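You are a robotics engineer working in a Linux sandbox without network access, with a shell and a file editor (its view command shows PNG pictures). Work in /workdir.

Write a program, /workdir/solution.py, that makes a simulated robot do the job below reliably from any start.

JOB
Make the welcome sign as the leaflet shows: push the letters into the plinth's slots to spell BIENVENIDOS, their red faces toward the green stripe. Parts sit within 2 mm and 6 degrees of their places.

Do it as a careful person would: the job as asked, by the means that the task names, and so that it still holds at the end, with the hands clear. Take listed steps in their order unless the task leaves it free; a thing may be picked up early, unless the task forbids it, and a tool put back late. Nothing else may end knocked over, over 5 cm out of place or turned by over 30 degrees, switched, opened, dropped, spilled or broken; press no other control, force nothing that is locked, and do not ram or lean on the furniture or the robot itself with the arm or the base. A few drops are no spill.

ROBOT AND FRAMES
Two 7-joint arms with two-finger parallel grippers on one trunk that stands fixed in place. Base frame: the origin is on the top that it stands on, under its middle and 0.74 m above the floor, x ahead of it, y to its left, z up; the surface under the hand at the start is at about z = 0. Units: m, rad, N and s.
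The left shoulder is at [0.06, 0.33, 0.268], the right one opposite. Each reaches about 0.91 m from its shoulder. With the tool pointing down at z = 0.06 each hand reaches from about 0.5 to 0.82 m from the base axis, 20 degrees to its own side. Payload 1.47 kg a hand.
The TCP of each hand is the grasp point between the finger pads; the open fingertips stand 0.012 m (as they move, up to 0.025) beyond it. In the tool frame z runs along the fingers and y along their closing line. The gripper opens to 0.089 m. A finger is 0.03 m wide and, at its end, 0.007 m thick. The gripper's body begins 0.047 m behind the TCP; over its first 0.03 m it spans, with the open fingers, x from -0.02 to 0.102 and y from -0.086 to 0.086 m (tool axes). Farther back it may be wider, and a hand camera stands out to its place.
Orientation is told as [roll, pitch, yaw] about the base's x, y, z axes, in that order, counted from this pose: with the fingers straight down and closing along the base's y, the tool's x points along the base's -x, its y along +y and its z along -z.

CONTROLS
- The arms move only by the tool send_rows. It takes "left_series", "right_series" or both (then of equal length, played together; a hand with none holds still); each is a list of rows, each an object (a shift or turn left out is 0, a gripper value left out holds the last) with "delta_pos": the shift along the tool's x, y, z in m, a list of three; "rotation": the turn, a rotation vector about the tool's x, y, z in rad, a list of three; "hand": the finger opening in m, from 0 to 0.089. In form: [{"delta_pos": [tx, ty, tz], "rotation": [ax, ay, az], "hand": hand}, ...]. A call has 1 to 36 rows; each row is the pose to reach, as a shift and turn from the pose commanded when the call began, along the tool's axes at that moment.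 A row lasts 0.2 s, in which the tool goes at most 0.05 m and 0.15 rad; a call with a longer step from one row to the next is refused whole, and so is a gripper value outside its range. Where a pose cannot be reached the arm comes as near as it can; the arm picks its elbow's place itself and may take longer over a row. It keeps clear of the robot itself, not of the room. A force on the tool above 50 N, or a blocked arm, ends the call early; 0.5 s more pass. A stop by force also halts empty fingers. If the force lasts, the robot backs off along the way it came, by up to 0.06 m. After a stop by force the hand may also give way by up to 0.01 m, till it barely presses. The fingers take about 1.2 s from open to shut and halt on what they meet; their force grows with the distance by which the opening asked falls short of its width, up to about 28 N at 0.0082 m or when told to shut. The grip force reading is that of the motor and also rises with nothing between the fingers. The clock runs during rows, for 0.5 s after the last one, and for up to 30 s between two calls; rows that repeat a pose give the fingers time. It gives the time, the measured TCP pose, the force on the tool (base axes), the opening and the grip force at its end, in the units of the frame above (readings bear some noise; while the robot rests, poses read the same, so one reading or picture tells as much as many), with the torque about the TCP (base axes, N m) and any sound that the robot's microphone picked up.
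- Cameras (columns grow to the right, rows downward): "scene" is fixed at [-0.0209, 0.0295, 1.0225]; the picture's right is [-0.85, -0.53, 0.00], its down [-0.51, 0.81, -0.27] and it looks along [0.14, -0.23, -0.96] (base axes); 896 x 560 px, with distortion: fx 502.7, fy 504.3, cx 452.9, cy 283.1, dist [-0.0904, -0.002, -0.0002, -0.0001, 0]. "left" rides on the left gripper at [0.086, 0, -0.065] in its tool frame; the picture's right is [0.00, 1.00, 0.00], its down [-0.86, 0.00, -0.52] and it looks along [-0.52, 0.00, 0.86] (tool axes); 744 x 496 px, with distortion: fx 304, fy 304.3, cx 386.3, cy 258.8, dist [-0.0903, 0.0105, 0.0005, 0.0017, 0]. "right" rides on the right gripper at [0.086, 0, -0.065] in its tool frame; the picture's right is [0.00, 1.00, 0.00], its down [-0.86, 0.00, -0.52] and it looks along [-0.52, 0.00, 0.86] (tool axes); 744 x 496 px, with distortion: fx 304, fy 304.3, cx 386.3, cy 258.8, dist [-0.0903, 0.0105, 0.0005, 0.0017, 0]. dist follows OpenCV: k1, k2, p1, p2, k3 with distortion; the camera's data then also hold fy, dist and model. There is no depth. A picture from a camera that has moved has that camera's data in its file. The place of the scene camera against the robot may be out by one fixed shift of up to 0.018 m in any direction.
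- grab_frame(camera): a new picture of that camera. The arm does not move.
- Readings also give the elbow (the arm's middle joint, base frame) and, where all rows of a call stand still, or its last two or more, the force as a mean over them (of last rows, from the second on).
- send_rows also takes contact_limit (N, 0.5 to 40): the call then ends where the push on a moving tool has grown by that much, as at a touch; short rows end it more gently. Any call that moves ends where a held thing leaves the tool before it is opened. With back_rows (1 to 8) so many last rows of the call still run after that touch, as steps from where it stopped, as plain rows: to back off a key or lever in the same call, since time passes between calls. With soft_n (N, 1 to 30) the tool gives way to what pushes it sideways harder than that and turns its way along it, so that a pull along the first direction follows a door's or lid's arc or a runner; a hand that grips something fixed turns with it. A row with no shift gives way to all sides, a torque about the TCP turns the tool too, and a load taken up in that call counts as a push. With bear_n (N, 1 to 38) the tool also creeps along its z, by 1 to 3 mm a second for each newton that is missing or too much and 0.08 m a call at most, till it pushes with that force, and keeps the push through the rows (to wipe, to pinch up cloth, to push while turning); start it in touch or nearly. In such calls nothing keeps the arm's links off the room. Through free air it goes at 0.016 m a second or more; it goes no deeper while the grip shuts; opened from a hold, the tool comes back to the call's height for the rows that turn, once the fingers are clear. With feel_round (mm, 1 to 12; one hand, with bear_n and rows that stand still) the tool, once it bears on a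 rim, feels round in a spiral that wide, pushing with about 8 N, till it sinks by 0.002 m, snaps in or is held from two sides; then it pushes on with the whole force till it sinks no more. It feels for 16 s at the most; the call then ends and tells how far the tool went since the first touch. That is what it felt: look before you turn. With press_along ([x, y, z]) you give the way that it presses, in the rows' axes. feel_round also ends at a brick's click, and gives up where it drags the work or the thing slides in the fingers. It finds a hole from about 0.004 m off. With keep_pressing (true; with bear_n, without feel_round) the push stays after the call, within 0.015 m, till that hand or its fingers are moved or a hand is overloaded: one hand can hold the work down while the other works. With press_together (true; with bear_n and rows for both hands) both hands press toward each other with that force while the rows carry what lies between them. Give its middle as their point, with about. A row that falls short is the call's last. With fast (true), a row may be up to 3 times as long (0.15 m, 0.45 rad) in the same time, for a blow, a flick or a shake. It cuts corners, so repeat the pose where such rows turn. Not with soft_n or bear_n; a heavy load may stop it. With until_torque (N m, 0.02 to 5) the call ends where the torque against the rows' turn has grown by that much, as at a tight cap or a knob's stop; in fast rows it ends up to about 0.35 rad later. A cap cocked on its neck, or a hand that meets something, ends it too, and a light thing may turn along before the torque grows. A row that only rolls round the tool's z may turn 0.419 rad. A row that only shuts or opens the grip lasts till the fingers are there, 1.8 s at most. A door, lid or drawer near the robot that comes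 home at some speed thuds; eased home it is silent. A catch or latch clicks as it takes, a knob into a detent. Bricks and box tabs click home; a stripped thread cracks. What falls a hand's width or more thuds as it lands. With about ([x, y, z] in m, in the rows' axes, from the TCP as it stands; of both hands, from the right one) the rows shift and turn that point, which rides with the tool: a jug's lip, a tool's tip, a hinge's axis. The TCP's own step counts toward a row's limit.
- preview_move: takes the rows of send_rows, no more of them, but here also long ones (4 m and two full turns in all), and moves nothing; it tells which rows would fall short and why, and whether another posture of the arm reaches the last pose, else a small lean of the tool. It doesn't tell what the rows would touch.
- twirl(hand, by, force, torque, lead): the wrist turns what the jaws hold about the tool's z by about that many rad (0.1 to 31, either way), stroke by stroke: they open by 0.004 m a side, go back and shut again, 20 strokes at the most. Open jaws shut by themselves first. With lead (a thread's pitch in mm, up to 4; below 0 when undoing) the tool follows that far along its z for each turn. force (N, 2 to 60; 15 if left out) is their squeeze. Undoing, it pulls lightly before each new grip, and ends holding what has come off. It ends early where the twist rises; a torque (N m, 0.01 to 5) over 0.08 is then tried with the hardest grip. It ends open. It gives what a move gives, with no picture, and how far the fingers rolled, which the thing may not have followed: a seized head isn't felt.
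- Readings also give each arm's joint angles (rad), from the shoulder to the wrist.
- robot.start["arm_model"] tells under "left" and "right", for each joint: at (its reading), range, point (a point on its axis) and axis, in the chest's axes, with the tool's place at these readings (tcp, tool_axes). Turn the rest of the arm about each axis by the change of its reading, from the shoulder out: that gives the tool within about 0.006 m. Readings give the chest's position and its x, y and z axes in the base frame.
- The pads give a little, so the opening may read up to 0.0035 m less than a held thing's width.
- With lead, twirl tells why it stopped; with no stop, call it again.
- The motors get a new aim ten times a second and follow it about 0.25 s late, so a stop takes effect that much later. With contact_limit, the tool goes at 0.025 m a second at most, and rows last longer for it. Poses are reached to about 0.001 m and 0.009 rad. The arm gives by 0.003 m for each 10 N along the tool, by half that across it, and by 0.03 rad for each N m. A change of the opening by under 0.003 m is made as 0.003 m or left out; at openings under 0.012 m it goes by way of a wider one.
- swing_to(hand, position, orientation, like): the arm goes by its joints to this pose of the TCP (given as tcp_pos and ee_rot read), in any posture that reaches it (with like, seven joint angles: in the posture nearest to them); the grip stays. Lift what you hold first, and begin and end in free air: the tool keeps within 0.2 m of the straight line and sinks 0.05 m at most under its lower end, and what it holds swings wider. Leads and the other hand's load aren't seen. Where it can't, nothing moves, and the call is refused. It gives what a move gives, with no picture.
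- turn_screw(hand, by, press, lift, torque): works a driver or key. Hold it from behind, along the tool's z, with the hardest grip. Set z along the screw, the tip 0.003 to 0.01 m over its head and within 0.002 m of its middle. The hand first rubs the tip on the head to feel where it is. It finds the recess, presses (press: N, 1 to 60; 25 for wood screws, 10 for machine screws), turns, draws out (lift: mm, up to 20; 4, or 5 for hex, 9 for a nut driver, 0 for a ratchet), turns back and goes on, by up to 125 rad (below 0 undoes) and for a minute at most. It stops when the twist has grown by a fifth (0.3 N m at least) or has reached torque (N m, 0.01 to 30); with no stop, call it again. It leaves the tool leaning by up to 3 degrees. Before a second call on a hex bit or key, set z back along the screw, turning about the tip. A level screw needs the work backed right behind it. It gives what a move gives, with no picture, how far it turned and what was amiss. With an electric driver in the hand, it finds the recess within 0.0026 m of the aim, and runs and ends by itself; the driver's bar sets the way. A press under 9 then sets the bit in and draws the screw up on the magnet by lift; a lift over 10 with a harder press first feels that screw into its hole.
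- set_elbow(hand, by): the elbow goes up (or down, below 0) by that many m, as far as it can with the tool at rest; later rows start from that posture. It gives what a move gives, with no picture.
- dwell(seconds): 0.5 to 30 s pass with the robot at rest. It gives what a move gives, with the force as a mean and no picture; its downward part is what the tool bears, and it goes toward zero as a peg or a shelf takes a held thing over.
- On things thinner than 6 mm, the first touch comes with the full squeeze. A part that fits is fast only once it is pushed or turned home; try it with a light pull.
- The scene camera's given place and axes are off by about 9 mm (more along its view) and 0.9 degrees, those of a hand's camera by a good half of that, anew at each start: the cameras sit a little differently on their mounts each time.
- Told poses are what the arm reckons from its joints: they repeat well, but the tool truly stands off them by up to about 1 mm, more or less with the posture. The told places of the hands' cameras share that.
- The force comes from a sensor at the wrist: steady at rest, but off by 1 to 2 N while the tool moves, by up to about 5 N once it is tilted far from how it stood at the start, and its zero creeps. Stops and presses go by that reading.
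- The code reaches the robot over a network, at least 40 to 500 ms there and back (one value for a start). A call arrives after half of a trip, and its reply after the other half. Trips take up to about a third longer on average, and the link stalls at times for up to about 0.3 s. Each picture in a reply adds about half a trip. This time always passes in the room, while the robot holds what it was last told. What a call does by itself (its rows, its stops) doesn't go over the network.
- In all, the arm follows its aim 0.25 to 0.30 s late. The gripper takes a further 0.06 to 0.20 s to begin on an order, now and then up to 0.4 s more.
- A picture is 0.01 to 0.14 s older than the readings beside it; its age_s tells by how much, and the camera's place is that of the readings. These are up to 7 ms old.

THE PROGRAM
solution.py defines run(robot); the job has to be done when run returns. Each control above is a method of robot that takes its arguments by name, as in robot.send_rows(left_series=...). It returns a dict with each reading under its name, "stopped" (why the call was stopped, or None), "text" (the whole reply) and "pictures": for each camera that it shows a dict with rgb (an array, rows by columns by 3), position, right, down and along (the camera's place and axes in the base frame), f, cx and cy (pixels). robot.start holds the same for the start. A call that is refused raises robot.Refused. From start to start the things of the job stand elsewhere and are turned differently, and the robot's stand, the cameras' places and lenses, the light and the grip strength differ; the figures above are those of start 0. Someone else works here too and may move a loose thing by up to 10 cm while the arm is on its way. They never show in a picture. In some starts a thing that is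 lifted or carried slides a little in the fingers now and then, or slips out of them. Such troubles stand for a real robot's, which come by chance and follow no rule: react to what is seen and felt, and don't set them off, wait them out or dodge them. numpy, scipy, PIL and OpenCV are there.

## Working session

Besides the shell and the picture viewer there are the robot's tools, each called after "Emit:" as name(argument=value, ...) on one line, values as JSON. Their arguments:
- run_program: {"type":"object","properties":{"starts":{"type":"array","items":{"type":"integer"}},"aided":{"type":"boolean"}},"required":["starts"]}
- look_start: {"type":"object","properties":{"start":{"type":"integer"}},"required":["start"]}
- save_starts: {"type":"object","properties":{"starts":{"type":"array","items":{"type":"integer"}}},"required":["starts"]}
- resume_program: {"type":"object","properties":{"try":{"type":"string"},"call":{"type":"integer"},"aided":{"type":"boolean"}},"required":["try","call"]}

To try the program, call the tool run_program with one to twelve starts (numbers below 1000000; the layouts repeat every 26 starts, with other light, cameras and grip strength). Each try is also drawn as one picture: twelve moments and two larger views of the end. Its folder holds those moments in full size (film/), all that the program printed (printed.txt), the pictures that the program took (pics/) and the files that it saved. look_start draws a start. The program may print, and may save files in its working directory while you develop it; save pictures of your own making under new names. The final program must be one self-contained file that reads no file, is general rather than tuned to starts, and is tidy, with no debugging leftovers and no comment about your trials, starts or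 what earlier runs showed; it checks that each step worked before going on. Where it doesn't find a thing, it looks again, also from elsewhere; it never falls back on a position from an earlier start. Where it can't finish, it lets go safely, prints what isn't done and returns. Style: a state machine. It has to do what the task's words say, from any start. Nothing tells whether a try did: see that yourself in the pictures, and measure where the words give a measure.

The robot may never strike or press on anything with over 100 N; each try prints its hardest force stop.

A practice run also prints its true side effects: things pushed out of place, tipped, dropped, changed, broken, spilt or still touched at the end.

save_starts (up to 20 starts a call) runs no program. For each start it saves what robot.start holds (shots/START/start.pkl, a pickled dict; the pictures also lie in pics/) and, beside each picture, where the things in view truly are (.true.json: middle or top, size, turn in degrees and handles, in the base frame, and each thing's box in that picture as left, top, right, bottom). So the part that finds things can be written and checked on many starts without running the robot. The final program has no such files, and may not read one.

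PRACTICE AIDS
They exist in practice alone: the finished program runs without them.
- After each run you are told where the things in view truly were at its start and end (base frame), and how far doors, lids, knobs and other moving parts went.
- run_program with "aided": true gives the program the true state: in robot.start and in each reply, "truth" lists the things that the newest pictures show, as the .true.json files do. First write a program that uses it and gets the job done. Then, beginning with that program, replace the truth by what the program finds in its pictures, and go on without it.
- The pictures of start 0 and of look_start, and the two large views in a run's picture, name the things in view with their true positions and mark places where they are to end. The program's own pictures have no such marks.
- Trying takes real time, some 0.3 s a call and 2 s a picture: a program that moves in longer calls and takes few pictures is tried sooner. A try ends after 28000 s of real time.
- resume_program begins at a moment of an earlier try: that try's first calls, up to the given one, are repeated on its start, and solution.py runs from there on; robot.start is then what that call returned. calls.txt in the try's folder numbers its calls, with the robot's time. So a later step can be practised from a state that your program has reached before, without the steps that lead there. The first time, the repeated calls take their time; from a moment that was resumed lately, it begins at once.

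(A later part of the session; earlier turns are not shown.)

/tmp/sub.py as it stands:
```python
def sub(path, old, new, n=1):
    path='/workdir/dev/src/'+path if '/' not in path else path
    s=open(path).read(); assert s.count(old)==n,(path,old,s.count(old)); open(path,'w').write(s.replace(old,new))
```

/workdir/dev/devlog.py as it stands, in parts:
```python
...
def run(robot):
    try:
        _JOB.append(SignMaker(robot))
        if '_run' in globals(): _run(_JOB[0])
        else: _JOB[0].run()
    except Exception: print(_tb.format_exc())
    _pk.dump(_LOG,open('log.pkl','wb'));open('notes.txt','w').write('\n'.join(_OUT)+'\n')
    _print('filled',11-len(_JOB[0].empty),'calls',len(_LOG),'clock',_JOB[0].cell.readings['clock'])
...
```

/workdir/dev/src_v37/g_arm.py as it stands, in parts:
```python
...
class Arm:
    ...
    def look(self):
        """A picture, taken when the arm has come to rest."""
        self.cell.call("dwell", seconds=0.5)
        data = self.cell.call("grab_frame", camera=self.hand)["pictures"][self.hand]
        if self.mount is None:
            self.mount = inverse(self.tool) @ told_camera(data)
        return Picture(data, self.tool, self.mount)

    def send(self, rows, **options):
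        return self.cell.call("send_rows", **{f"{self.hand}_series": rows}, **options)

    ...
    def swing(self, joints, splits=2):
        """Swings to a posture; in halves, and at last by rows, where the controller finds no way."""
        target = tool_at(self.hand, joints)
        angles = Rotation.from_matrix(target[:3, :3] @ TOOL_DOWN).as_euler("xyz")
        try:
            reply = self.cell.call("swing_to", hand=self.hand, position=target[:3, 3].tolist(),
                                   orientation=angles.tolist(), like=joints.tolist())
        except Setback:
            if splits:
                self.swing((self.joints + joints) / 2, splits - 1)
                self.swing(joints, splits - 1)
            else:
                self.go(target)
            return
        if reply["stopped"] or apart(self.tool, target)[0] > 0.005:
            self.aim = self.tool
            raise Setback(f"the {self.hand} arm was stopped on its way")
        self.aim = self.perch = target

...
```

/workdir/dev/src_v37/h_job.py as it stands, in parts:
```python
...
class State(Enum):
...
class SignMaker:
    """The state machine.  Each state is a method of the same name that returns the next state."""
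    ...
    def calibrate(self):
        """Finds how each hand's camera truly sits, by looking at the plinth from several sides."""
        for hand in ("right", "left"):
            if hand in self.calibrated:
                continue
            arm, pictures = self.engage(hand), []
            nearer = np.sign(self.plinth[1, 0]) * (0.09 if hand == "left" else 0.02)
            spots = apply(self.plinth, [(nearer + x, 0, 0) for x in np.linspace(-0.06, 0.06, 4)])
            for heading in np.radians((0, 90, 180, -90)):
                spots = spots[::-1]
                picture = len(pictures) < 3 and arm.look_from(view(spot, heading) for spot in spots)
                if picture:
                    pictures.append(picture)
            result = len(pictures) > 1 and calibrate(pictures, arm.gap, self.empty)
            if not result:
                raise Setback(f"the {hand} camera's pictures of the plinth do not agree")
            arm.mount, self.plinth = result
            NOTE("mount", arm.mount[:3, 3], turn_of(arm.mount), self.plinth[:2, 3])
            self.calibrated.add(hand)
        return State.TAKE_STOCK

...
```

Emit:
run_program(starts=[176,177,178,179,180,181,182,183,184,185,200,201])

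```text
start 176: the program ran to its end; ended at 642 s after 334 calls; force stops 0; side effects: none; picture: runs/038_start176/film.png
truly, at the start (base frame, m): sign plinth middle [0.233, -0.187, 0.019], turned -89.0 degrees; red letter b middle [0.175, -0.52, 0.043], turned -90.0 degrees; red letter i middle [0.175, 0.21, 0.043], turned -90.0 degrees; red letter e middle [0.235, 0.15, 0.043], turned -90.0 degrees; red letter n middle [0.115, -0.46, 0.043], turned -90.0 degrees; red letter v middle [0.115, 0.21, 0.043], turned -90.0 degrees; red letter e middle [0.235, -0.52, 0.043], turned -90.0 degrees; red letter n middle [0.175, 0.15, 0.043], turned -90.0 degrees; red letter i middle [0.175, -0.46, 0.043], turned -90.0 degrees; red letter d middle [0.115, -0.52, 0.043], turned -90.0 degrees; red letter o middle [0.235, 0.21, 0.043], turned -90.0 degrees; red letter s middle [0.115, 0.15, 0.043], turned -90.0 degrees; leaflet middle [0.482, -0.108, 0.133], turned -85.0 degrees
truly, at the end (base frame, m): sign plinth middle [0.233, -0.187, 0.019], turned -89.0 degrees; red letter b middle [0.231, 0.0, 0.063], turned -90.0 degrees; red letter i middle [0.231, -0.034, 0.063], turned -90.0 degrees; red letter e middle [0.231, -0.066, 0.063], turned -90.0 degrees; red letter n middle [0.233, -0.229, 0.063], turned -90.0 degrees; red letter v middle [0.232, -0.148, 0.063], turned -89.0 degrees; red letter e middle [0.233, -0.189, 0.063], turned -89.0 degrees; red letter n middle [0.232, -0.105, 0.063], turned -89.0 degrees; red letter i middle [0.233, -0.263, 0.063], turned -89.0 degrees; red letter d middle [0.234, -0.296, 0.063], turned -89.0 degrees; red letter o middle [0.234, -0.336, 0.063], turned -90.0 degrees; red letter s middle [0.235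, -0.375, 0.063], turned -90.0 degrees
The sign is done.

start 177: the program ran to its end; ended at 564 s after 350 calls; force stops 0; side effects: none; picture: runs/038_start177/film.png
truly, at the start (base frame, m): sign plinth middle [0.219, -0.164, 0.019], turned -90.0 degrees; red letter b middle [0.175, -0.52, 0.043], turned -90.0 degrees; red letter i middle [0.175, 0.21, 0.043], turned -90.0 degrees; red letter e middle [0.235, 0.15, 0.043], turned -90.0 degrees; red letter n middle [0.115, -0.46, 0.043], turned -90.0 degrees; red letter v middle [0.115, 0.21, 0.043], turned -90.0 degrees; red letter e middle [0.235, -0.52, 0.043], turned -90.0 degrees; red letter n middle [0.175, 0.15, 0.043], turned -90.0 degrees; red letter i middle [0.175, -0.46, 0.043], turned -90.0 degrees; red letter d middle [0.115, -0.52, 0.043], turned -90.0 degrees; red letter o middle [0.235, 0.21, 0.043], turned -90.0 degrees; red letter s middle [0.115, 0.15, 0.043], turned -90.0 degrees; leaflet middle [0.489, -0.161, 0.133], turned -99.0 degrees
truly, at the end (base frame, m): sign plinth middle [0.219, -0.164, 0.019], turned -90.0 degrees; red letter b middle [0.218, 0.023, 0.063], turned -90.0 degrees; red letter i middle [0.219, -0.011, 0.063], turned -90.0 degrees; red letter e middle [0.218, -0.042, 0.063], turned -90.0 degrees; red letter n middle [0.219, -0.205, 0.063], turned -90.0 degrees; red letter v middle [0.219, -0.125, 0.063], turned -90.0 degrees; red letter e middle [0.219, -0.166, 0.063], turned -90.0 degrees; red letter n middle [0.218, -0.082, 0.063], turned -90.0 degrees; red letter i middle [0.219, -0.24, 0.063], turned -90.0 degrees; red letter d middle [0.219, -0.273, 0.063], turned -90.0 degrees; red letter o middle [0.219, -0.313, 0.063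], turned -90.0 degrees; red letter s middle [0.219, -0.352, 0.063], turned -90.0 degrees
The sign is done.

start 178: the program ran to its end; ended at 562 s after 351 calls; force stops 0; side effects: none; picture: runs/038_start178/film.png
truly, at the start (base frame, m): sign plinth middle [0.222, -0.167, 0.019], turned -93.0 degrees; red letter b middle [0.175, -0.52, 0.043], turned -90.0 degrees; red letter i middle [0.175, 0.21, 0.043], turned -90.0 degrees; red letter e middle [0.235, 0.15, 0.043], turned -90.0 degrees; red letter n middle [0.115, -0.46, 0.043], turned -90.0 degrees; red letter v middle [0.115, 0.21, 0.043], turned -90.0 degrees; red letter e middle [0.235, -0.52, 0.043], turned -90.0 degrees; red letter n middle [0.175, 0.15, 0.043], turned -90.0 degrees; red letter i middle [0.175, -0.46, 0.043], turned -90.0 degrees; red letter d middle [0.115, -0.52, 0.043], turned -90.0 degrees; red letter o middle [0.235, 0.21, 0.043], turned -90.0 degrees; red letter s middle [0.115, 0.15, 0.043], turned -90.0 degrees; leaflet middle [0.445, -0.179, 0.133], turned -87.0 degrees
truly, at the end (base frame, m): sign plinth middle [0.222, -0.167, 0.019], turned -93.0 degrees; red letter b middle [0.231, 0.02, 0.063], turned -93.0 degrees; red letter i middle [0.23, -0.013, 0.063], turned -93.0 degrees; red letter e middle [0.228, -0.045, 0.063], turned -93.0 degrees; red letter n middle [0.22, -0.208, 0.063], turned -93.0 degrees; red letter v middle [0.224, -0.128, 0.063], turned -92.0 degrees; red letter e middle [0.222, -0.168, 0.063], turned -93.0 degrees; red letter n middle [0.226, -0.085, 0.063], turned -92.0 degrees; red letter i middle [0.218, -0.242, 0.063], turned -93.0 degrees; red letter d middle [0.217, -0.276, 0.063], turned -93.0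 degrees; red letter o middle [0.214, -0.315, 0.063], turned -92.0 degrees; red letter s middle [0.212, -0.354, 0.063], turned -93.0 degrees; handle bar middle [0.075, 0.62, 0.018], turned -90.0 degrees
The sign is done.

start 179: the program ran to its end; ended at 680 s after 333 calls; force stops 0; side effects: none; picture: runs/038_start179/film.png
truly, at the start (base frame, m): sign plinth middle [0.223, -0.179, 0.019], turned -89.0 degrees; red letter b middle [0.175, -0.52, 0.043], turned -90.0 degrees; red letter i middle [0.175, 0.21, 0.043], turned -90.0 degrees; red letter e middle [0.235, 0.15, 0.043], turned -90.0 degrees; red letter n middle [0.115, -0.46, 0.043], turned -90.0 degrees; red letter v middle [0.115, 0.21, 0.043], turned -90.0 degrees; red letter e middle [0.235, -0.52, 0.043], turned -90.0 degrees; red letter n middle [0.175, 0.15, 0.043], turned -90.0 degrees; red letter i middle [0.175, -0.46, 0.043], turned -90.0 degrees; red letter d middle [0.115, -0.52, 0.043], turned -90.0 degrees; red letter o middle [0.235, 0.21, 0.043], turned -90.0 degrees; red letter s middle [0.115, 0.15, 0.043], turned -90.0 degrees; leaflet middle [0.442, -0.127, 0.133], turned -94.0 degrees
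truly, at the end (base frame, m): sign plinth middle [0.223, -0.179, 0.019], turned -89.0 degrees; red letter b middle [0.22, 0.008, 0.063], turned -89.0 degrees; red letter i middle [0.22, -0.025, 0.063], turned -89.0 degrees; red letter e middle [0.221, -0.057, 0.063], turned -89.0 degrees; red letter n middle [0.223, -0.22, 0.063], turned -89.0 degrees; red letter v middle [0.222, -0.14, 0.063], turned -90.0 degrees; red letter e middle [0.223, -0.18, 0.063], turned -89.0 degrees; red letter n middle [0.222, -0.097, 0.063], turned -89.0 degrees; red letter i middle [0.224, -0.255, 0.063], turned -89.0 degrees; red letter d middle [0.224, -0.288, 0.063], turned -89.0 degrees; red letter o middle [0.225, -0.327, 0.063], turned -89.0 degrees; red letter s middle [0.225, -0.366, 0.063], turned -89.0 degrees; handle bar middle [0.075, 0.62, 0.018], turned -90.0 degrees
The sign is done.

start 180: the program ran to its end; ended at 597 s after 350 calls; force stops 0; side effects: none; picture: runs/038_start180/film.png
truly, at the start (base frame, m): sign plinth middle [0.21, -0.197, 0.019], turned -94.0 degrees; red letter b middle [0.175, -0.52, 0.043], turned -90.0 degrees; red letter i middle [0.175, 0.21, 0.043], turned -90.0 degrees; red letter e middle [0.235, 0.15, 0.043], turned -90.0 degrees; red letter v middle [0.115, 0.21, 0.043], turned -90.0 degrees; red letter e middle [0.235, -0.52, 0.043], turned -90.0 degrees; red letter n middle [0.175, 0.15, 0.043], turned -90.0 degrees; red letter i middle [0.175, -0.46, 0.043], turned -90.0 degrees; red letter o middle [0.235, 0.21, 0.043], turned -90.0 degrees; red letter s middle [0.115, 0.15, 0.043], turned -90.0 degrees; leaflet middle [0.486, -0.247, 0.133], turned -83.0 degrees
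truly, at the end (base frame, m): sign plinth middle [0.21, -0.196, 0.019], turned -94.0 degrees; red letter b middle [0.223, -0.01, 0.063], turned -94.0 degrees; red letter i middle [0.221, -0.043, 0.063], turned -95.0 degrees; red letter e middle [0.219, -0.075, 0.063], turned -95.0 degrees; red letter n middle [0.207, -0.238, 0.063], turned -94.0 degrees; red letter v middle [0.213, -0.158, 0.063], turned -94.0 degrees; red letter e middle [0.21, -0.198, 0.063], turned -94.0 degrees; red letter n middle [0.216, -0.115, 0.063], turned -94.0 degrees; red letter i middle [0.204, -0.272, 0.063], turned -94.0 degrees; red letter d middle [0.202, -0.306, 0.063], turned -94.0 degrees; red letter o middle [0.199, -0.345, 0.063], turned -94.0 degrees; red letter s middle [0.196, -0.383, 0.063], turned -94.0 degrees; handle bar middle [0.075, 0.62, 0.018], turned -90.0 degrees
The sign is done.

start 181: the program ran to its end; ended at 609 s after 327 calls; force stops 0; side effects: none; picture: runs/038_start181/film.png
truly, at the start (base frame, m): sign plinth middle [0.255, -0.112, 0.019], turned -77.0 degrees; red letter b middle [0.175, -0.52, 0.043], turned -90.0 degrees; red letter i middle [0.175, 0.21, 0.043], turned -90.0 degrees; red letter e middle [0.235, 0.15, 0.043], turned -90.0 degrees; red letter n middle [0.115, -0.46, 0.043], turned -90.0 degrees; red letter v middle [0.115, 0.21, 0.043], turned -90.0 degrees; red letter e middle [0.235, -0.52, 0.043], turned -90.0 degrees; red letter n middle [0.175, 0.15, 0.043], turned -90.0 degrees; red letter i middle [0.175, -0.46, 0.043], turned -90.0 degrees; red letter d middle [0.115, -0.52, 0.043], turned -90.0 degrees; red letter o middle [0.235, 0.21, 0.043], turned -90.0 degrees; red letter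 s middle [0.115, 0.15, 0.043], turned -90.0 degrees; leaflet middle [0.5, -0.138, 0.133], turned -86.0 degrees
truly, at the end (base frame, m): sign plinth middle [0.255, -0.112, 0.019], turned -77.0 degrees; red letter b middle [0.212, 0.07, 0.063], turned -77.0 degrees; red letter i middle [0.22, 0.037, 0.063], turned -77.0 degrees; red letter e middle [0.227, 0.006, 0.063], turned -77.0 degrees; red letter n middle [0.264, -0.152, 0.063], turned -77.0 degrees; red letter v middle [0.246, -0.075, 0.063], turned -77.0 degrees; red letter e middle [0.255, -0.114, 0.063], turned -77.0 degrees; red letter n middle [0.236, -0.032, 0.063], turned -77.0 degrees; red letter i middle [0.272, -0.186, 0.063], turned -77.0 degrees; red letter d middle [0.28, -0.219, 0.063], turned -77.0 degrees; red letter o middle [0.288, -0.257, 0.063], turned -77.0 degrees; red letter s middle [0.297, -0.295, 0.063], turned -77.0 degrees; handle bar middle [0.075, 0.62, 0.018], turned -90.0 degrees
The sign is done.

start 182: the program ran to its end; ended at 591 s after 336 calls; force stops 0; side effects: none; picture: runs/038_start182/film.png
truly, at the start (base frame, m): sign plinth middle [0.244, -0.181, 0.019], turned -106.0 degrees; red letter b middle [0.175, -0.52, 0.043], turned -90.0 degrees; red letter i middle [0.175, 0.21, 0.043], turned -90.0 degrees; red letter e middle [0.235, 0.15, 0.043], turned -90.0 degrees; red letter n middle [0.115, -0.46, 0.043], turned -90.0 degrees; red letter v middle [0.115, 0.21, 0.043], turned -90.0 degrees; red letter e middle [0.235, -0.52, 0.043], turned -90.0 degrees; red letter n middle [0.175, 0.15, 0.043], turned -90.0 degrees; red letter i middle [0.175, -0.46, 0.043], turned -90.0 degrees; red letter d middle [0.115,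 -0.52, 0.043], turned -90.0 degrees; red letter o middle [0.235, 0.21, 0.043], turned -90.0 degrees; red letter s middle [0.115, 0.15, 0.043], turned -90.0 degrees; leaflet middle [0.504, -0.119, 0.133], turned -97.0 degrees
truly, at the end (base frame, m): sign plinth middle [0.244, -0.181, 0.019], turned -106.0 degrees; red letter b middle [0.295, -0.001, 0.063], turned -106.0 degrees; red letter i middle [0.286, -0.033, 0.063], turned -106.0 degrees; red letter e middle [0.277, -0.064, 0.063], turned -105.0 degrees; red letter n middle [0.233, -0.22, 0.063], turned -106.0 degrees; red letter v middle [0.255, -0.144, 0.063], turned -106.0 degrees; red letter e middle [0.244, -0.182, 0.063], turned -106.0 degrees; red letter n middle [0.267, -0.102, 0.063], turned -106.0 degrees; red letter i middle [0.224, -0.254, 0.063], turned -106.0 degrees; red letter d middle [0.215, -0.286, 0.063], turned -106.0 degrees; red letter o middle [0.204, -0.324, 0.063], turned -105.0 degrees; red letter s middle [0.194, -0.361, 0.063], turned -106.0 degrees; handle bar middle [0.075, 0.62, 0.018], turned -90.0 degrees
The sign is done.

start 183: the program ran to its end; ended at 568 s after 332 calls; force stops 0; side effects: none; picture: runs/038_start183/film.png
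truly, at the start (base frame, m): sign plinth middle [0.241, -0.189, 0.019], turned -81.0 degrees; red letter b middle [0.175, -0.52, 0.043], turned -90.0 degrees; red letter i middle [0.175, 0.21, 0.043], turned -90.0 degrees; red letter e middle [0.235, 0.15, 0.043], turned -90.0 degrees; red letter n middle [0.115, -0.46, 0.043], turned -90.0 degrees; red letter v middle [0.115, 0.21, 0.043], turned -90.0 degrees; red letter e middle [0.235, -0.52, 0.043], turned -90.0 degrees; red letter n middle [0.175, 0.15, 0.043], turned -90.0 degrees; red letter i middle [0.175, -0.46, 0.043], turned -90.0 degrees; red letter d middle [0.115, -0.52, 0.043], turned -90.0 degrees; red letter o middle [0.235, 0.21, 0.043], turned -90.0 degrees; red letter s middle [0.115, 0.15, 0.043], turned -90.0 degrees; leaflet middle [0.465, -0.161, 0.133], turned -99.0 degrees
truly, at the end (base frame, m): sign plinth middle [0.241, -0.189, 0.019], turned -81.0 degrees; red letter b middle [0.211, -0.004, 0.063], turned -81.0 degrees; red letter i middle [0.217, -0.037, 0.063], turned -81.0 degrees; red letter e middle [0.222, -0.069, 0.063], turned -81.0 degrees; red letter n middle [0.247, -0.229, 0.063], turned -81.0 degrees; red letter v middle [0.235, -0.15, 0.063], turned -81.0 degrees; red letter e middle [0.241, -0.19, 0.063], turned -81.0 degrees; red letter n middle [0.228, -0.108, 0.063], turned -81.0 degrees; red letter i middle [0.253, -0.264, 0.063], turned -81.0 degrees; red letter d middle [0.258, -0.296, 0.063], turned -81.0 degrees; red letter o middle [0.264, -0.335, 0.063], turned -81.0 degrees; red letter s middle [0.27, -0.374, 0.063], turned -81.0 degrees; handle bar middle [0.075, 0.62, 0.018], turned -90.0 degrees
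The sign is done.

start 184: the program ran to its end; ended at 568 s after 352 calls; force stops 0; side effects: none; picture: runs/038_start184/film.png
truly, at the start (base frame, m): sign plinth middle [0.301, -0.275, 0.019], turned 91.0 degrees; red letter b middle [0.175, -0.52, 0.043], turned -90.0 degrees; red letter i middle [0.175, 0.21, 0.043], turned -90.0 degrees; red letter e middle [0.235, 0.15, 0.043], turned -90.0 degrees; red letter n middle [0.115, -0.46, 0.043], turned -90.0 degrees; red letter v middle [0.115, 0.21, 0.043], turned -90.0 degrees; red letter e middle [0.235, -0.52, 0.043], turned -90.0 degrees; red letter n middle [0.175, 0.15, 0.043], turned -90.0 degrees; red letter i middle [0.175, -0.46, 0.043], turned -90.0 degrees; red letter d middle [0.115, -0.52, 0.043], turned -90.0 degrees; red letter o middle [0.235, 0.21, 0.043], turned -90.0 degrees; red letter s middle [0.115, 0.15, 0.043], turned -90.0 degrees; leaflet middle [0.508, -0.168, 0.133], turned -92.0 degrees
truly, at the end (base frame, m): sign plinth middle [0.301, -0.275, 0.019], turned 91.0 degrees; red letter b middle [0.303, -0.462, 0.063], turned 91.0 degrees; red letter i middle [0.303, -0.428, 0.063], turned 91.0 degrees; red letter e middle [0.301, -0.273, 0.063], turned 91.0 degrees; red letter n middle [0.301, -0.233, 0.063], turned 91.0 degrees; red letter v middle [0.302, -0.314, 0.063], turned 91.0 degrees; red letter e middle [0.303, -0.396, 0.063], turned 91.0 degrees; red letter n middle [0.302, -0.357, 0.063], turned 91.0 degrees; red letter i middle [0.3, -0.199, 0.063], turned 91.0 degrees; red letter d middle [0.3, -0.165, 0.063], turned 91.0 degrees; red letter o middle [0.299, -0.126, 0.063], turned 91.0 degrees; red letter s middle [0.299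, -0.087, 0.063], turned 91.0 degrees; handle bar middle [0.075, 0.62, 0.018], turned -90.0 degrees
The sign is done.

start 185: the program ran to its end; ended at 586 s after 366 calls; force stops 0; side effects: none; picture: runs/038_start185/film.png
truly, at the start (base frame, m): sign plinth middle [0.26, -0.15, 0.019], turned 81.0 degrees; red letter b middle [0.175, -0.52, 0.043], turned -90.0 degrees; red letter i middle [0.175, 0.21, 0.043], turned -90.0 degrees; red letter e middle [0.235, 0.15, 0.043], turned -90.0 degrees; red letter n middle [0.115, -0.46, 0.043], turned -90.0 degrees; red letter v middle [0.115, 0.21, 0.043], turned -90.0 degrees; red letter e middle [0.235, -0.52, 0.043], turned -90.0 degrees; red letter n middle [0.175, 0.15, 0.043], turned -90.0 degrees; red letter i middle [0.175, -0.46, 0.043], turned -90.0 degrees; red letter d middle [0.115, -0.52, 0.043], turned -90.0 degrees; red letter o middle [0.235, 0.21, 0.043], turned -90.0 degrees; red letter s middle [0.115, 0.15, 0.043], turned -90.0 degrees; leaflet middle [0.48, -0.135, 0.133], turned -86.0 degrees
truly, at the end (base frame, m): sign plinth middle [0.26, -0.15, 0.019], turned 81.0 degrees; red letter b middle [0.23, -0.335, 0.063], turned 81.0 degrees; red letter i middle [0.272, -0.075, 0.063], turned 81.0 degrees; red letter e middle [0.26, -0.148, 0.063], turned 81.0 degrees; red letter n middle [0.266, -0.109, 0.063], turned 81.0 degrees; red letter v middle [0.254, -0.188, 0.063], turned 81.0 degrees; red letter e middle [0.241, -0.27, 0.063], turned 81.0 degrees; red letter n middle [0.247, -0.231, 0.063], turned 81.0 degrees; red letter i middle [0.236, -0.301, 0.063], turned 81.0 degrees; red letter d middle [0.277, -0.042, 0.063], turned 81.0 degrees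; red letter o middle [0.284, -0.003, 0.063], turned 81.0 degrees; red letter s middle [0.29, 0.035, 0.063], turned 80.0 degrees; handle bar middle [0.075, 0.62, 0.018], turned -90.0 degrees
The sign is done.

start 200: the program ran to its end; ended at 682 s after 370 calls; force stops 0; side effects: none; picture: runs/038_start200/film.png
truly, at the start (base frame, m): sign plinth middle [0.194, -0.206, 0.019], turned -92.0 degrees; red letter b middle [0.125, -0.52, 0.043], turned -90.0 degrees; red letter i middle [0.125, 0.21, 0.043], turned -90.0 degrees; red letter e middle [0.185, 0.15, 0.043], turned -90.0 degrees; red letter n middle [0.065, -0.46, 0.043], turned -90.0 degrees; red letter v middle [0.065, 0.21, 0.043], turned -90.0 degrees; red letter e middle [0.185, -0.52, 0.043], turned -90.0 degrees; red letter n middle [0.125, 0.15, 0.043], turned -90.0 degrees; red letter i middle [0.125, -0.46, 0.043], turned -90.0 degrees; red letter d middle [0.065, -0.52, 0.043], turned -90.0 degrees; red letter o middle [0.185, 0.21, 0.043], turned -90.0 degrees; red letter s middle [0.065, 0.15, 0.043], turned -90.0 degrees; leaflet middle [0.387, -0.054, 0.133], turned -94.0 degrees
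truly, at the end (base frame, m): sign plinth middle [0.194, -0.206, 0.019], turned -92.0 degrees; red letter b middle [0.202, -0.02, 0.063], turned -92.0 degrees; red letter i middle [0.201, -0.053, 0.063], turned -92.0 degrees; red letter e middle [0.199, -0.085, 0.063], turned -92.0 degrees; red letter n middle [0.192, -0.247, 0.063], turned -93.0 degrees; red letter v middle [0.196, -0.167, 0.063], turned -93.0 degrees; red letter e middle [0.194, -0.208, 0.063], turned -92.0 degrees; red letter n middle [0.197, -0.124, 0.063], turned -92.0 degrees; red letter i middle [0.191, -0.282, 0.063], turned -92.0 degrees; red letter d middle [0.189, -0.315, 0.063], turned -92.0 degrees; red letter o middle [0.188, -0.355, 0.063], turned -92.0 degrees; red letter s middle [0.186, -0.393, 0.063], turned -93.0 degrees; handle bar middle [0.025, 0.62, 0.018], turned -90.0 degrees; cross divider middle [0.125, 0.595, 0.03], turned -90.0 degrees
The sign is done.

start 201: the program ran to its end; ended at 4343 s after 1566 calls; force stops 0; side effects: none; picture: runs/038_start201/film.png
truly, at the start (base frame, m): sign plinth middle [0.211, -0.135, 0.019], turned -96.0 degrees; red letter b middle [0.175, -0.52, 0.043], turned -90.0 degrees; red letter i middle [0.175, 0.21, 0.043], turned -90.0 degrees; red letter e middle [0.235, 0.15, 0.043], turned -90.0 degrees; red letter n middle [0.115, -0.46, 0.043], turned -90.0 degrees; red letter v middle [0.115, 0.21, 0.043], turned -90.0 degrees; red letter e middle [0.235, -0.52, 0.043], turned -90.0 degrees; red letter n middle [0.175, 0.15, 0.043], turned -90.0 degrees; red letter i middle [0.175, -0.46, 0.043], turned -90.0 degrees; red letter d middle [0.115, -0.52, 0.043], turned -90.0 degrees; red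 letter o middle [0.235, 0.21, 0.043], turned -90.0 degrees; red letter s middle [0.115, 0.15, 0.043], turned -90.0 degrees; leaflet middle [0.494, -0.095, 0.133], turned -90.0 degrees
truly, at the end (base frame, m): sign plinth middle [0.211, -0.138, 0.019], turned -96.0 degrees; red letter b middle [0.232, 0.048, 0.063], turned -96.0 degrees; red letter i middle [0.228, 0.015, 0.063], turned -96.0 degrees; red letter e middle [0.225, -0.017, 0.063], turned -96.0 degrees; red letter n middle [0.206, -0.179, 0.063], turned -97.0 degrees; red letter v middle [0.215, -0.099, 0.063], turned -97.0 degrees; red letter e middle [0.211, -0.139, 0.063], turned -96.0 degrees; red letter n middle [0.22, -0.056, 0.063], turned -96.0 degrees; red letter i middle [0.202, -0.213, 0.063], turned -97.0 degrees; red letter d middle [0.198, -0.246, 0.063], turned -97.0 degrees; red letter o middle [0.194, -0.285, 0.063], turned -96.0 degrees; red letter s middle [0.19, -0.325, 0.063], turned -96.0 degrees; handle bar middle [0.075, 0.62, 0.018], turned -90.0 degrees
CARRY: the right arm was stopped on its way
The V has to be drawn into the open.
The V has to be drawn into the open.
The V has to be drawn into the open.
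The V has to be drawn into the open.
The V has to be drawn into the open.
The V has to be drawn into the open.
The V has to be drawn into the open.
The V has to be drawn into the open.
The V has to be drawn into the open.
The V has to be drawn into the open.
The V has to be drawn into the open.
The V has to be drawn into the open.
The V has to be drawn into the open.
The V has to be drawn into the open.
The V has to be drawn into the open.
The V has to be drawn into the open.
The V has to be drawn into the open.
The V has to be drawn into the open.
The V has to be drawn into the open.
The V has to be drawn into the open.
The V has to be drawn into the open.
The V has to be drawn into the open.
The V has to be drawn into the open.
The V has to be drawn into the open.
The V has to be drawn into the open.
DRAG: the fingertips did not meet the V
The V has to be drawn into the open.
The V has to be drawn into the open.
The V has to be drawn into the open.
The V has to be drawn into the open.
The V has to be drawn into the open.
The V has to be drawn into the open.
The V has to be drawn into the open.
The V has to be drawn into the open.
DRAG: the fingertips did not meet the V
The V has to be drawn into the open.
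The V has to be put down and gripped afresh.
GATHER: the right hand was stopped short
The V has to be put down and gripped afresh.
The sign is done.
```

```bash
cd /workdir; grep -c "drawn into" runs/038_start201/printed.txt; cat dev/src/f5_grasps.py | sed -n 60,135p; ls runs/038_start201/pics | wc -l; awk '{print $1,$2,$4}' runs/038_start201/calls.txt | sed -n '150,260p' | tr '\n' ';' | sed 's/send_rows/r/g; s/swing_to/SW/g; s/grab_frame/PIC/g; s/dwell/d/g' | cut -c1-1700
```

```text
34
        def room(tool, points):
            points = apply(raised(tool, 0.003), points)
            return points[:, 2].min() if points[:, 2].min() < LEAST_ROOM else box_distance(points, boxes).min()

        for tool, firmness in tools:
            hold, lean = inverse(tool) @ place, np.arccos(np.clip(-tool[2, 2], -1, 1))
            too_deep = apply(hold, glyph.corners)[:, 2].min() < -0.028
            if lean > MOST_LEAN or too_deep or room(tool, shut) < LEAST_ROOM:
                continue
            for opening, points in zip(openings, opened):
                spare = room(tool, points)
                if spare > LEAST_ROOM:
                    worth = firmness + (opening - width) / 4 + min(spare, 0.008) / 2 - 0.004 * lean
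                    yield Grasp(hold, opening, width, unit(tool[:3, 1] * tool[2, 1] - UP), worth)
                    break


def pressing_tools(glyph, place):
    """Poses of the shut hand with the lowest edge of its fingertips on a loose letter, the upright ones first."""
    surface = surface_of(glyph, 0.003)
    points = apply(place, surface.points[unit(surface.areas) @ place[2, :3] > 0.6])
    spots = [points[np.linalg.norm(points - anchor, axis=1).argmin()]
             for anchor in apply(raised(place, 0.02), np.outer((0.025, 0, 0.055), UP))]
    for lean, spot, yaw in product(np.radians((0, 20, -20, 40, -40)), spots, np.radians(np.arange(0, 360, 30))):
        yield tool_pose(spot, (0, lean, yaw)) @ pose((np.sign(lean) * FINGER_WIDTH / 2, 0, -fingertip(0)))


def passes(points, shift, boxes, room):
    """Whether some points keep this much room from the boxes all along a shift."""
    shares = np.linspace(1, 0, int(np.linalg.norm(shift) / 0.012) + 2)
    return all(box_distance(points + share * shift, boxes).min() > room for share in shares)


def dragging_shifts(glyph, place, boxes):
    """Level shifts on which a loose letter meets nothing; first those that end in the open, away from the robot."""
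    corners = apply(raised(place, 0.004), surface_of(glyph, 0.005).points)
    walls = [wall for wall in boxes if wall.frame[2, 3] + wall.half[2] > corners[:, 2].min()]
    posts = np.array([SHOULDER, apply(MIRROR, SHOULDER), MAST[0, :3]])[:, :2]
    headings, options = np.radians(np.arange(0, 360, 15)), []
    for heading, length in product(headings, (0.02, 0.04, 0.07, 0.11, 0.16)):
        shift = length * np.array([np.cos(heading), np.sin(heading), 0])
        way = corners + np.linspace(0, 1, int(length / 0.006) + 2)[:, None, None] * shift
        distances = box_distance(way, walls)
        overlaps = np.maximum(-distances, 0).mean(axis=1)       # not zero at first if it leans on a neighbour
        if way[-1, :, 0].min() > 0.03 and overlaps.max() < overlaps[0] + 0.00005:
            room = np.minimum(distances[-1], 0.03)
            reach = np.linalg.norm(posts - way[-1].mean(axis=0)[:2], axis=1).min()
            options.append((room.min() + room.mean() + min(reach, 0.18) - 0.15 * length, shift))
    return [shift for _, shift in sorted(options, key=lambda option: -option[0])]


def is_usual(hold, glyph):
    """Whether a letter that is held so can go into the plinth."""
    turn = turn_of(hold @ inverse(usual_hold(glyph)))
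    along, down, _ = slide_between(usual_hold(glyph, turn[1]), hold)
    return np.linalg.norm(turn) < MOST_TILT and abs(along) < 0.0055 and abs(down) < 0.016


def can_hand_over(hold, glyph):
    """Whether the hand's camera sees a face of a letter that is held so, and the other hand can take it as usual."""
    eye = apply(inverse(hold), CAMERA_ON_TOOL) - LETTER_MIDDLE
    if abs(hold[1, 0]) < 0.95 or abs(unit(eye)[1]) < 0.4 or apply(inverse(hold), 0.024 * UP)[2] > 0.02:
        return False
    giver = gripper_boxes(inverse(hold), 2 * glyph.half_width)
    taker = hull_points(gripper_boxes(inverse(usual_hold(glyph)), OPENING))
    return box_distance(taker, giver).min() > 0.004 and box_distance(taker, giver[-3:]).min() > 0.025


def meeting_places(giver, hold):
    """Poses of a held letter between the arms, at which each hand leans toward it from its own side."""
    giving, taking = hold[2, :3], -UP
    own = frame_with((0, 0, 0), unit(giving - taking), unit(giving + taking))
    toward = frame_with((0, 0, 0), (0, 1 if giver == "right" else -1, 0), -UP)
    for height, pitch, yaw, x in product((0.22, 0.27), (0, -0.35), (0, 0.4, -0.4), (0.25, 0.21, 0.29)):
        yield pose((x, 0, height), (0, pitch, yaw)) @ toward @ inverse(own)

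478
150 274.1 PIC;151 278.0 r;152 280.6 r;153 281.8 d;154 282.1 PIC;155 283.3 r;156 285.0 r;157 288.6 r;158 290.6 r;159 292.4 r;160 294.0 r;161 297.3 SW;162 298.3 r;163 299.5 d;164 299.8 PIC;165 302.2 r;166 304.6 r;167 306.1 r;168 308.0 r;169 309.6 r;170 311.3 SW;171 312.7 r;172 313.7 r;173 315.2 r;174 322.1 SW;175 323.5 SW;176 324.8 d;177 325.1 PIC;178 327.5 SW;179 328.9 d;180 329.2 PIC;181 331.6 SW;182 333.1 SW;183 334.4 d;184 334.7 PIC;185 338.8 SW;186 340.8 SW;187 342.1 d;188 342.4 PIC;189 347.1 SW;190 349.0 SW;191 350.2 d;192 350.6 PIC;193 355.3 SW;194 356.6 d;195 356.9 PIC;196 359.9 SW;197 361.3 d;198 361.6 PIC;199 366.9 SW;200 368.2 d;201 368.5 PIC;202 401.1 SW;203 403.7 SW;204 405.5 SW;205 409.0 SW;206 412.2 SW;207 415.0 SW;208 418.3 SW;209 419.9 SW;210 421.5 r;211 427.6 r;212 431.1 r;213 432.1 r;214 437.3 r;215 439.2 r;216 440.8 r;217 443.8 SW;218 447.1 SW;219 448.3 d;220 448.6 PIC;221 451.8 SW;222 454.9 SW;223 456.1 d;224 456.4 PIC;225 460.3 SW;226 461.6 d;227 461.8 PIC;228 465.0 SW;229 466.3 d;230 466.5 PIC;231 469.4 SW;232 472.6 SW;233 474.0 d;234 474.3 PIC;235 506.2 SW;236 508.7 SW;237 511.6 SW;238 513.2 SW;239 514.9 r;240 520.9 r;241 524.2 r;242 525.3 r;243 527.0 r;244 528.9 r;245 530.2 r;246 532.0 SW;247 535.5 SW;248 536.7 d;249 537.0 PIC;250 541.9 SW;251 543.1 d;252 543.4 PIC;253 547.3 SW;254 548.5 d;255 548.8 PIC;256 552.0 SW;257 553.2 d;258 553.5 PIC;259 558.0 SW;260 559.4 d;
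```

View /workdir/runs/038_start201/film.png

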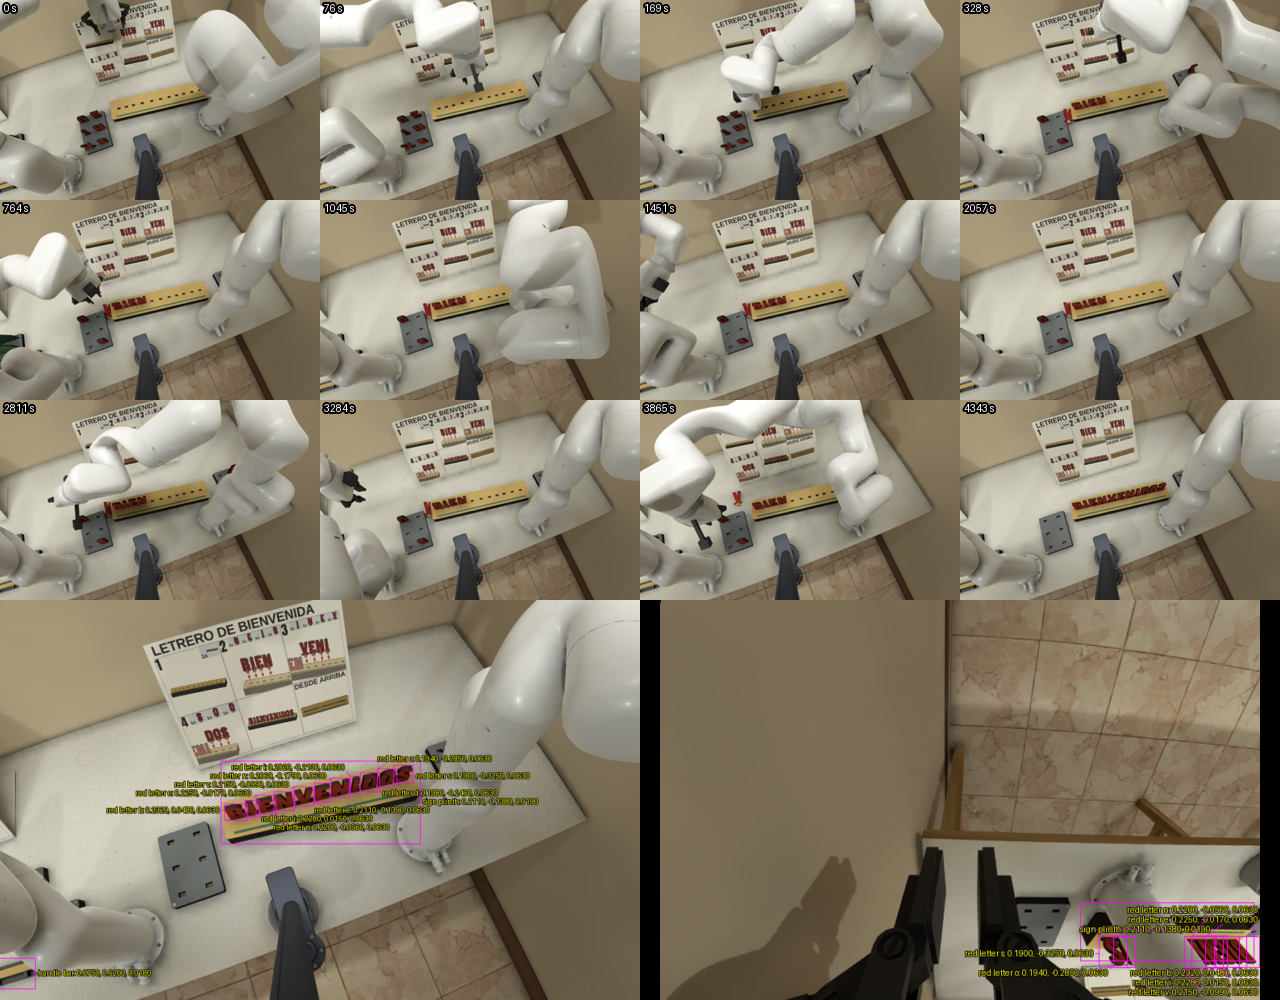

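```bash
cd /workdir; python3 - <<'E'
import glob,os,cv2,numpy as np
fs=sorted(glob.glob('runs/038_start201/pics/*.png'),key=lambda f:int(os.path.basename(f).split('_')[0]));fs=[f for f in fs if '/000_' not in f]
calls=[l.split() for l in open('runs/038_start201/calls.txt')]; g=[int(c[0]) for c in calls if c[3]=='grab_frame']
by=dict(zip(g,fs)); pick=[195,198,201]+[min(g,key=lambda n:abs(n-k)) for k in (227,230,233)]
t=[]
for n in pick:
    im=cv2.resize(cv2.imread(by[n])[60:260,260:520],None,fx=1.7,fy=1.7,interpolation=cv2.INTER_CUBIC);cv2.putText(im,str(n),(5,22),0,0.7,(255,255,0),2);t.append(im)
cv2.imwrite('/tmp/v.png',np.vstack((np.hstack(t[:3]),np.hstack(t[3:]))))
E
cat > dev/exp14.py <<'E'
MOST_SETBACKS=5
def _run(job):
    job.empty=list(range(4,11))
    _ch=SignMaker.choose
    def ch(j):
        if j.empty[0]>4: return State.FINISH
        return _ch(j)
    SignMaker.choose=ch
    job.run()
E
dev/build.sh dev/devlog.py dev/exp14.py; sed -n 1,59p dev/src/f5_grasps.py
```

```text
# ---------------------------------------------------------------------------------------------
# Gripping a loose letter, handing it over and laying it down
# ---------------------------------------------------------------------------------------------

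STAND_OFF = 0.12                # how far a hand stands back from a hand-over
LEAST_ROOM = 0.0037
MOST_LEAN = np.radians(48)

# The letter's pose in the tool's frame, the finger opening before and in the grip, the way in, and how good it is.
Grasp = namedtuple("Grasp", "hold opening width way worth")


def hull_points(boxes):
    """Points on the faces of some boxes."""
    points = []
    for frame, half, _ in boxes:
        grid = lattice(*(np.linspace(-1, 1, int(size / 0.005) + 2) for size in half))
        points.append(apply(frame, grid[abs(grid).max(axis=-1) == 1] * half))
    return np.vstack(points)


def frame_with(origin, y, z):
    result = pose(origin)
    result[:3, :3] = np.column_stack((np.cross(y, z), y, z))
    return result


def pinches(glyph):
    """Where a letter can be pinched: the axis, the middle and the width, in its own frame."""
    shoulders = glyph.loops[0][glyph.loops[0][:, 1] > 0.04, 0]
    return ([(0, 0.003 * UP, 2 * glyph.half_width), (0, 0.052 * UP, np.ptp(shoulders)),
             (2, LETTER_MIDDLE, LETTER_HEIGHT + TAB_LENGTH)]
            + [(1, height * UP, THICKNESS) for height in (0.008, 0.03, 0.053)])


def pinching_tools(place, axis, middle, width):
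    """Poses of the tool that pinch a letter there from above, each with how firm its bite is."""
    closing, middle, tip = place[:3, axis], apply(place, middle), fingertip(width)
    down = unit(closing * closing[2] - UP)
    shifts, depths = (-0.014, -0.011, -0.006, 0, 0.006, 0.011, 0.014), (0.002, 0.0035, 0.007, 0.014)
    for sense, lean, shift, depth in product((1, -1), np.radians(np.arange(-45, 46, 15)), shifts, depths):
        tool = frame_with(middle, sense * closing, down) @ pose(turn=(0, lean, 0)) @ pose((shift, 0, -tip))
        tool = shifted(tool, down * (depth + shift * np.sin(lean) - FINGER_WIDTH / 2 * abs(np.sin(lean))))
        x, _, z = apply(inverse(tool), middle)
        bite = min(FINGER_WIDTH / 2 - abs(x), tip - z)
        if bite > 0.0005:
            yield tool, 0.8 * min(bite, 0.006) - 0.1 * abs(x)


def clear_grasps(glyph, place, boxes):
    """The grasps of a loose letter with which the gripper misses the bench and the boxes."""
    usual = place @ inverse(usual_hold(glyph))
    groups = [(width, pinching_tools(place, axis, middle, width)) for axis, middle, width in pinches(glyph)]
    groups.append((THICKNESS, [(usual @ pose((-ahead, 0, 0)), 0.008 - ahead / 4) for ahead in (0, 0.004)]))
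    boxes = [near for near in boxes if box_distance(apply(place, LETTER_MIDDLE), [near]) < 0.2]
    for width, tools in groups:
        openings = [min(width + 2 * play, WIDEST) for play in (0.006, 0.003)]
        shut, *opened = (hull_points(gripper_boxes(np.eye(4), gap)) for gap in [width] + openings)
```

View /tmp/v.png

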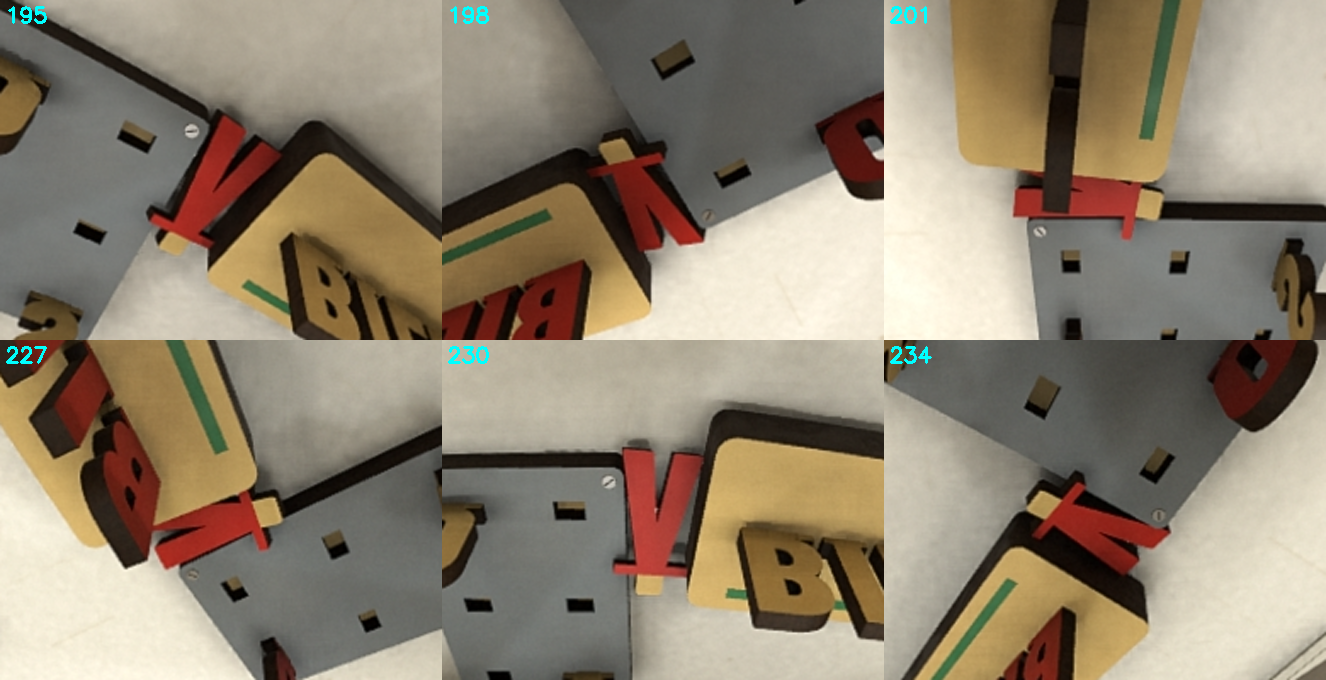

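Emit:
resume_program(try="038_start201", call=173, aided=true)

```text
start 201: the program ran to its end; ended at 563 s after 137 calls; force stops 0; side effects: none; picture: runs/039_start201/film.png
truly, at the start (base frame, m): sign plinth middle [0.211, -0.135, 0.019], turned -96.0 degrees; red letter b middle [0.175, -0.52, 0.043], turned -90.0 degrees; red letter i middle [0.175, 0.21, 0.043], turned -90.0 degrees; red letter e middle [0.235, 0.15, 0.043], turned -90.0 degrees; red letter n middle [0.115, -0.46, 0.043], turned -90.0 degrees; red letter v middle [0.115, 0.21, 0.043], turned -90.0 degrees; red letter e middle [0.235, -0.52, 0.043], turned -90.0 degrees; red letter n middle [0.175, 0.15, 0.043], turned -90.0 degrees; red letter i middle [0.175, -0.46, 0.043], turned -90.0 degrees; red letter d middle [0.115, -0.52, 0.043], turned -90.0 degrees; red letter o middle [0.235, 0.21, 0.043], turned -90.0 degrees; red letter s middle [0.115, 0.15, 0.043], turned -90.0 degrees; leaflet middle [0.494, -0.095, 0.133], turned -90.0 degrees
truly, at the end (base frame, m): sign plinth middle [0.211, -0.135, 0.019], turned -96.0 degrees; red letter b middle [0.232, 0.051, 0.063], turned -97.0 degrees; red letter i middle [0.228, 0.017, 0.063], turned -97.0 degrees; red letter e middle [0.225, -0.015, 0.063], turned -96.0 degrees; red letter n middle [0.115, -0.46, 0.043], turned -90.0 degrees; red letter v middle [0.224, 0.107, 0.016], turned -99.0 degrees; red letter n middle [0.22, -0.054, 0.063], turned -96.0 degrees; red letter i middle [0.175, -0.46, 0.043], turned -90.0 degrees; red letter d middle [0.115, -0.52, 0.043], turned -90.0 degrees; red letter o middle [0.235, 0.21, 0.043], turned -90.0 degrees; red letter s middle [0.115, 0.15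, 0.043], turned -90.0 degrees; handle bar middle [0.075, 0.62, 0.018], turned -90.0 degrees
CALIBRATE: the left camera's pictures of the plinth do not agree
CALIBRATE: the left camera's pictures of the plinth do not agree
CALIBRATE: the left camera's pictures of the plinth do not agree
CALIBRATE: the left camera's pictures of the plinth do not agree
CALIBRATE: the left camera's pictures of the plinth do not agree
CALIBRATE: the left camera's pictures of the plinth do not agree
Not done: the V in slot 5, the E in slot 6, the N in slot 7, the I in slot 8, the D in slot 9, the O in slot 10, the S in slot 11
filled 4 calls 137 clock 563.3
```

```bash
cd /workdir; grep -n "CALIBRATE\|calib\|fit_plinth\|mount" runs/039_start201/notes.txt | head -14 | cut -c1-160; sed -n '/^def calibrate/,$p' dev/src/e_plinth.py; python3 - <<'E'
exec(open('/tmp/sub.py').read())
sub('h_job.py','for heading in np.radians((0, 90, 180, -90)):','for heading in np.radians((0, 90, 180, -90)) + 0.9 * self.fumbles:')
E
dev/build.sh dev/devlog.py dev/exp14.py
```

```text
13:== CALIBRATE
27:calibrate 229
28:mount [ 0.0842  0.0048 -0.0605] [-0.4199 -0.4163  1.5267] [ 0.2109 -0.1352]
42:calibrate 147
43:>>> CALIBRATE: the left camera's pictures of the plinth do not agree
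52:== CALIBRATE
60:calibrate 137
61:>>> CALIBRATE: the left camera's pictures of the plinth do not agree
70:== CALIBRATE
77:calibrate 137
78:>>> CALIBRATE: the left camera's pictures of the plinth do not agree
87:== CALIBRATE
96:calibrate 138
97:>>> CALIBRATE: the left camera's pictures of the plinth do not agree
def calibrate(pictures, gap, empty):
    """A hand camera's mount and the plinth's pose, from pictures of the plinth and the fingertips.

    The pictures are taken from several sides.  Returns None unless each of them bears the result out.
    """
    sightings = ([Sighting(picture, plinth_edges(empty), is_tan) for picture in pictures]
                 + [Sighting(picture, fingertip_edges(gap), is_dark) for picture in pictures])

    def attempt(mount):
        for picture in pictures:
            picture.mount = mount
        guess = guess_plinth(pictures, empty)
        if guess is None:
            return 0, None, None

        def poses_for(values):
            placed, camera = raised(slid(guess, values), values[3]), mount @ nudge(values[4:])
            return ([inverse(picture.tool @ camera @ nudge(values[10 + 6 * k:])) @ placed
                     for k, picture in enumerate(pictures)] + [inverse(camera)] * len(pictures))

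        spreads = (0.02, 0.02, 0.05, 0.001) + MOUNT_ERROR + ARM_ERROR * len(pictures)
        values, agreeing = fit(sightings, poses_for, spreads, (10, 7, 4, 2, 2))
        return min(map(len, agreeing[:len(pictures)])), mount @ nudge(values[4:]), slid(guess, values)

    rough, tips = guess_mount(pictures, gap), pose((FINGER_WIDTH / 2, 0, FINGERTIP))
    tilts = lattice((0, -0.025, 0.025), (0, -0.025, 0.025), [0]).reshape(-1, 3)
    support, *result = max((attempt(tips @ pose(turn=tilt) @ inverse(tips) @ rough) for tilt in tilts),
                           key=lambda tried: tried[0])
    NOTE("calibrate", support)
    return result if support > 160 else None
```

Emit:
resume_program(try="038_start201", call=173, aided=true)

```text
start 201: the program ran to its end; ended at 1020 s after 309 calls; force stops 0; side effects: none; picture: runs/040_start201/film.png
truly, at the start (base frame, m): sign plinth middle [0.211, -0.135, 0.019], turned -96.0 degrees; red letter b middle [0.175, -0.52, 0.043], turned -90.0 degrees; red letter i middle [0.175, 0.21, 0.043], turned -90.0 degrees; red letter e middle [0.235, 0.15, 0.043], turned -90.0 degrees; red letter n middle [0.115, -0.46, 0.043], turned -90.0 degrees; red letter v middle [0.115, 0.21, 0.043], turned -90.0 degrees; red letter e middle [0.235, -0.52, 0.043], turned -90.0 degrees; red letter n middle [0.175, 0.15, 0.043], turned -90.0 degrees; red letter i middle [0.175, -0.46, 0.043], turned -90.0 degrees; red letter d middle [0.115, -0.52, 0.043], turned -90.0 degrees; red letter o middle [0.235, 0.21, 0.043], turned -90.0 degrees; red letter s middle [0.115, 0.15, 0.043], turned -90.0 degrees; leaflet middle [0.494, -0.095, 0.133], turned -90.0 degrees
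truly, at the end (base frame, m): sign plinth middle [0.211, -0.135, 0.019], turned -96.0 degrees; red letter b middle [0.232, 0.05, 0.063], turned -97.0 degrees; red letter i middle [0.228, 0.017, 0.063], turned -97.0 degrees; red letter e middle [0.225, -0.015, 0.063], turned -96.0 degrees; red letter n middle [0.115, -0.46, 0.043], turned -90.0 degrees; red letter v middle [0.215, -0.097, 0.063], turned -96.0 degrees; red letter e middle [0.235, -0.52, 0.043], turned -90.0 degrees; red letter n middle [0.22, -0.054, 0.063], turned -96.0 degrees; red letter i middle [0.175, -0.46, 0.043], turned -90.0 degrees; red letter d middle [0.115, -0.52, 0.043], turned -90.0 degrees; red letter o middle [0.235, 0.21, 0.043], turned -90.0 degrees; red letter s middle [0.115, 0.15, 0.043], turned -90.0 degrees; handle bar middle [0.075, 0.62, 0.018], turned -90.0 degrees
CALIBRATE: the left camera's pictures of the plinth do not agree
Not all letters are to be seen in the racks.
The V has to be drawn into the open.
The V has to be put down and gripped afresh.
filled 5 calls 309 clock 1019.7
```

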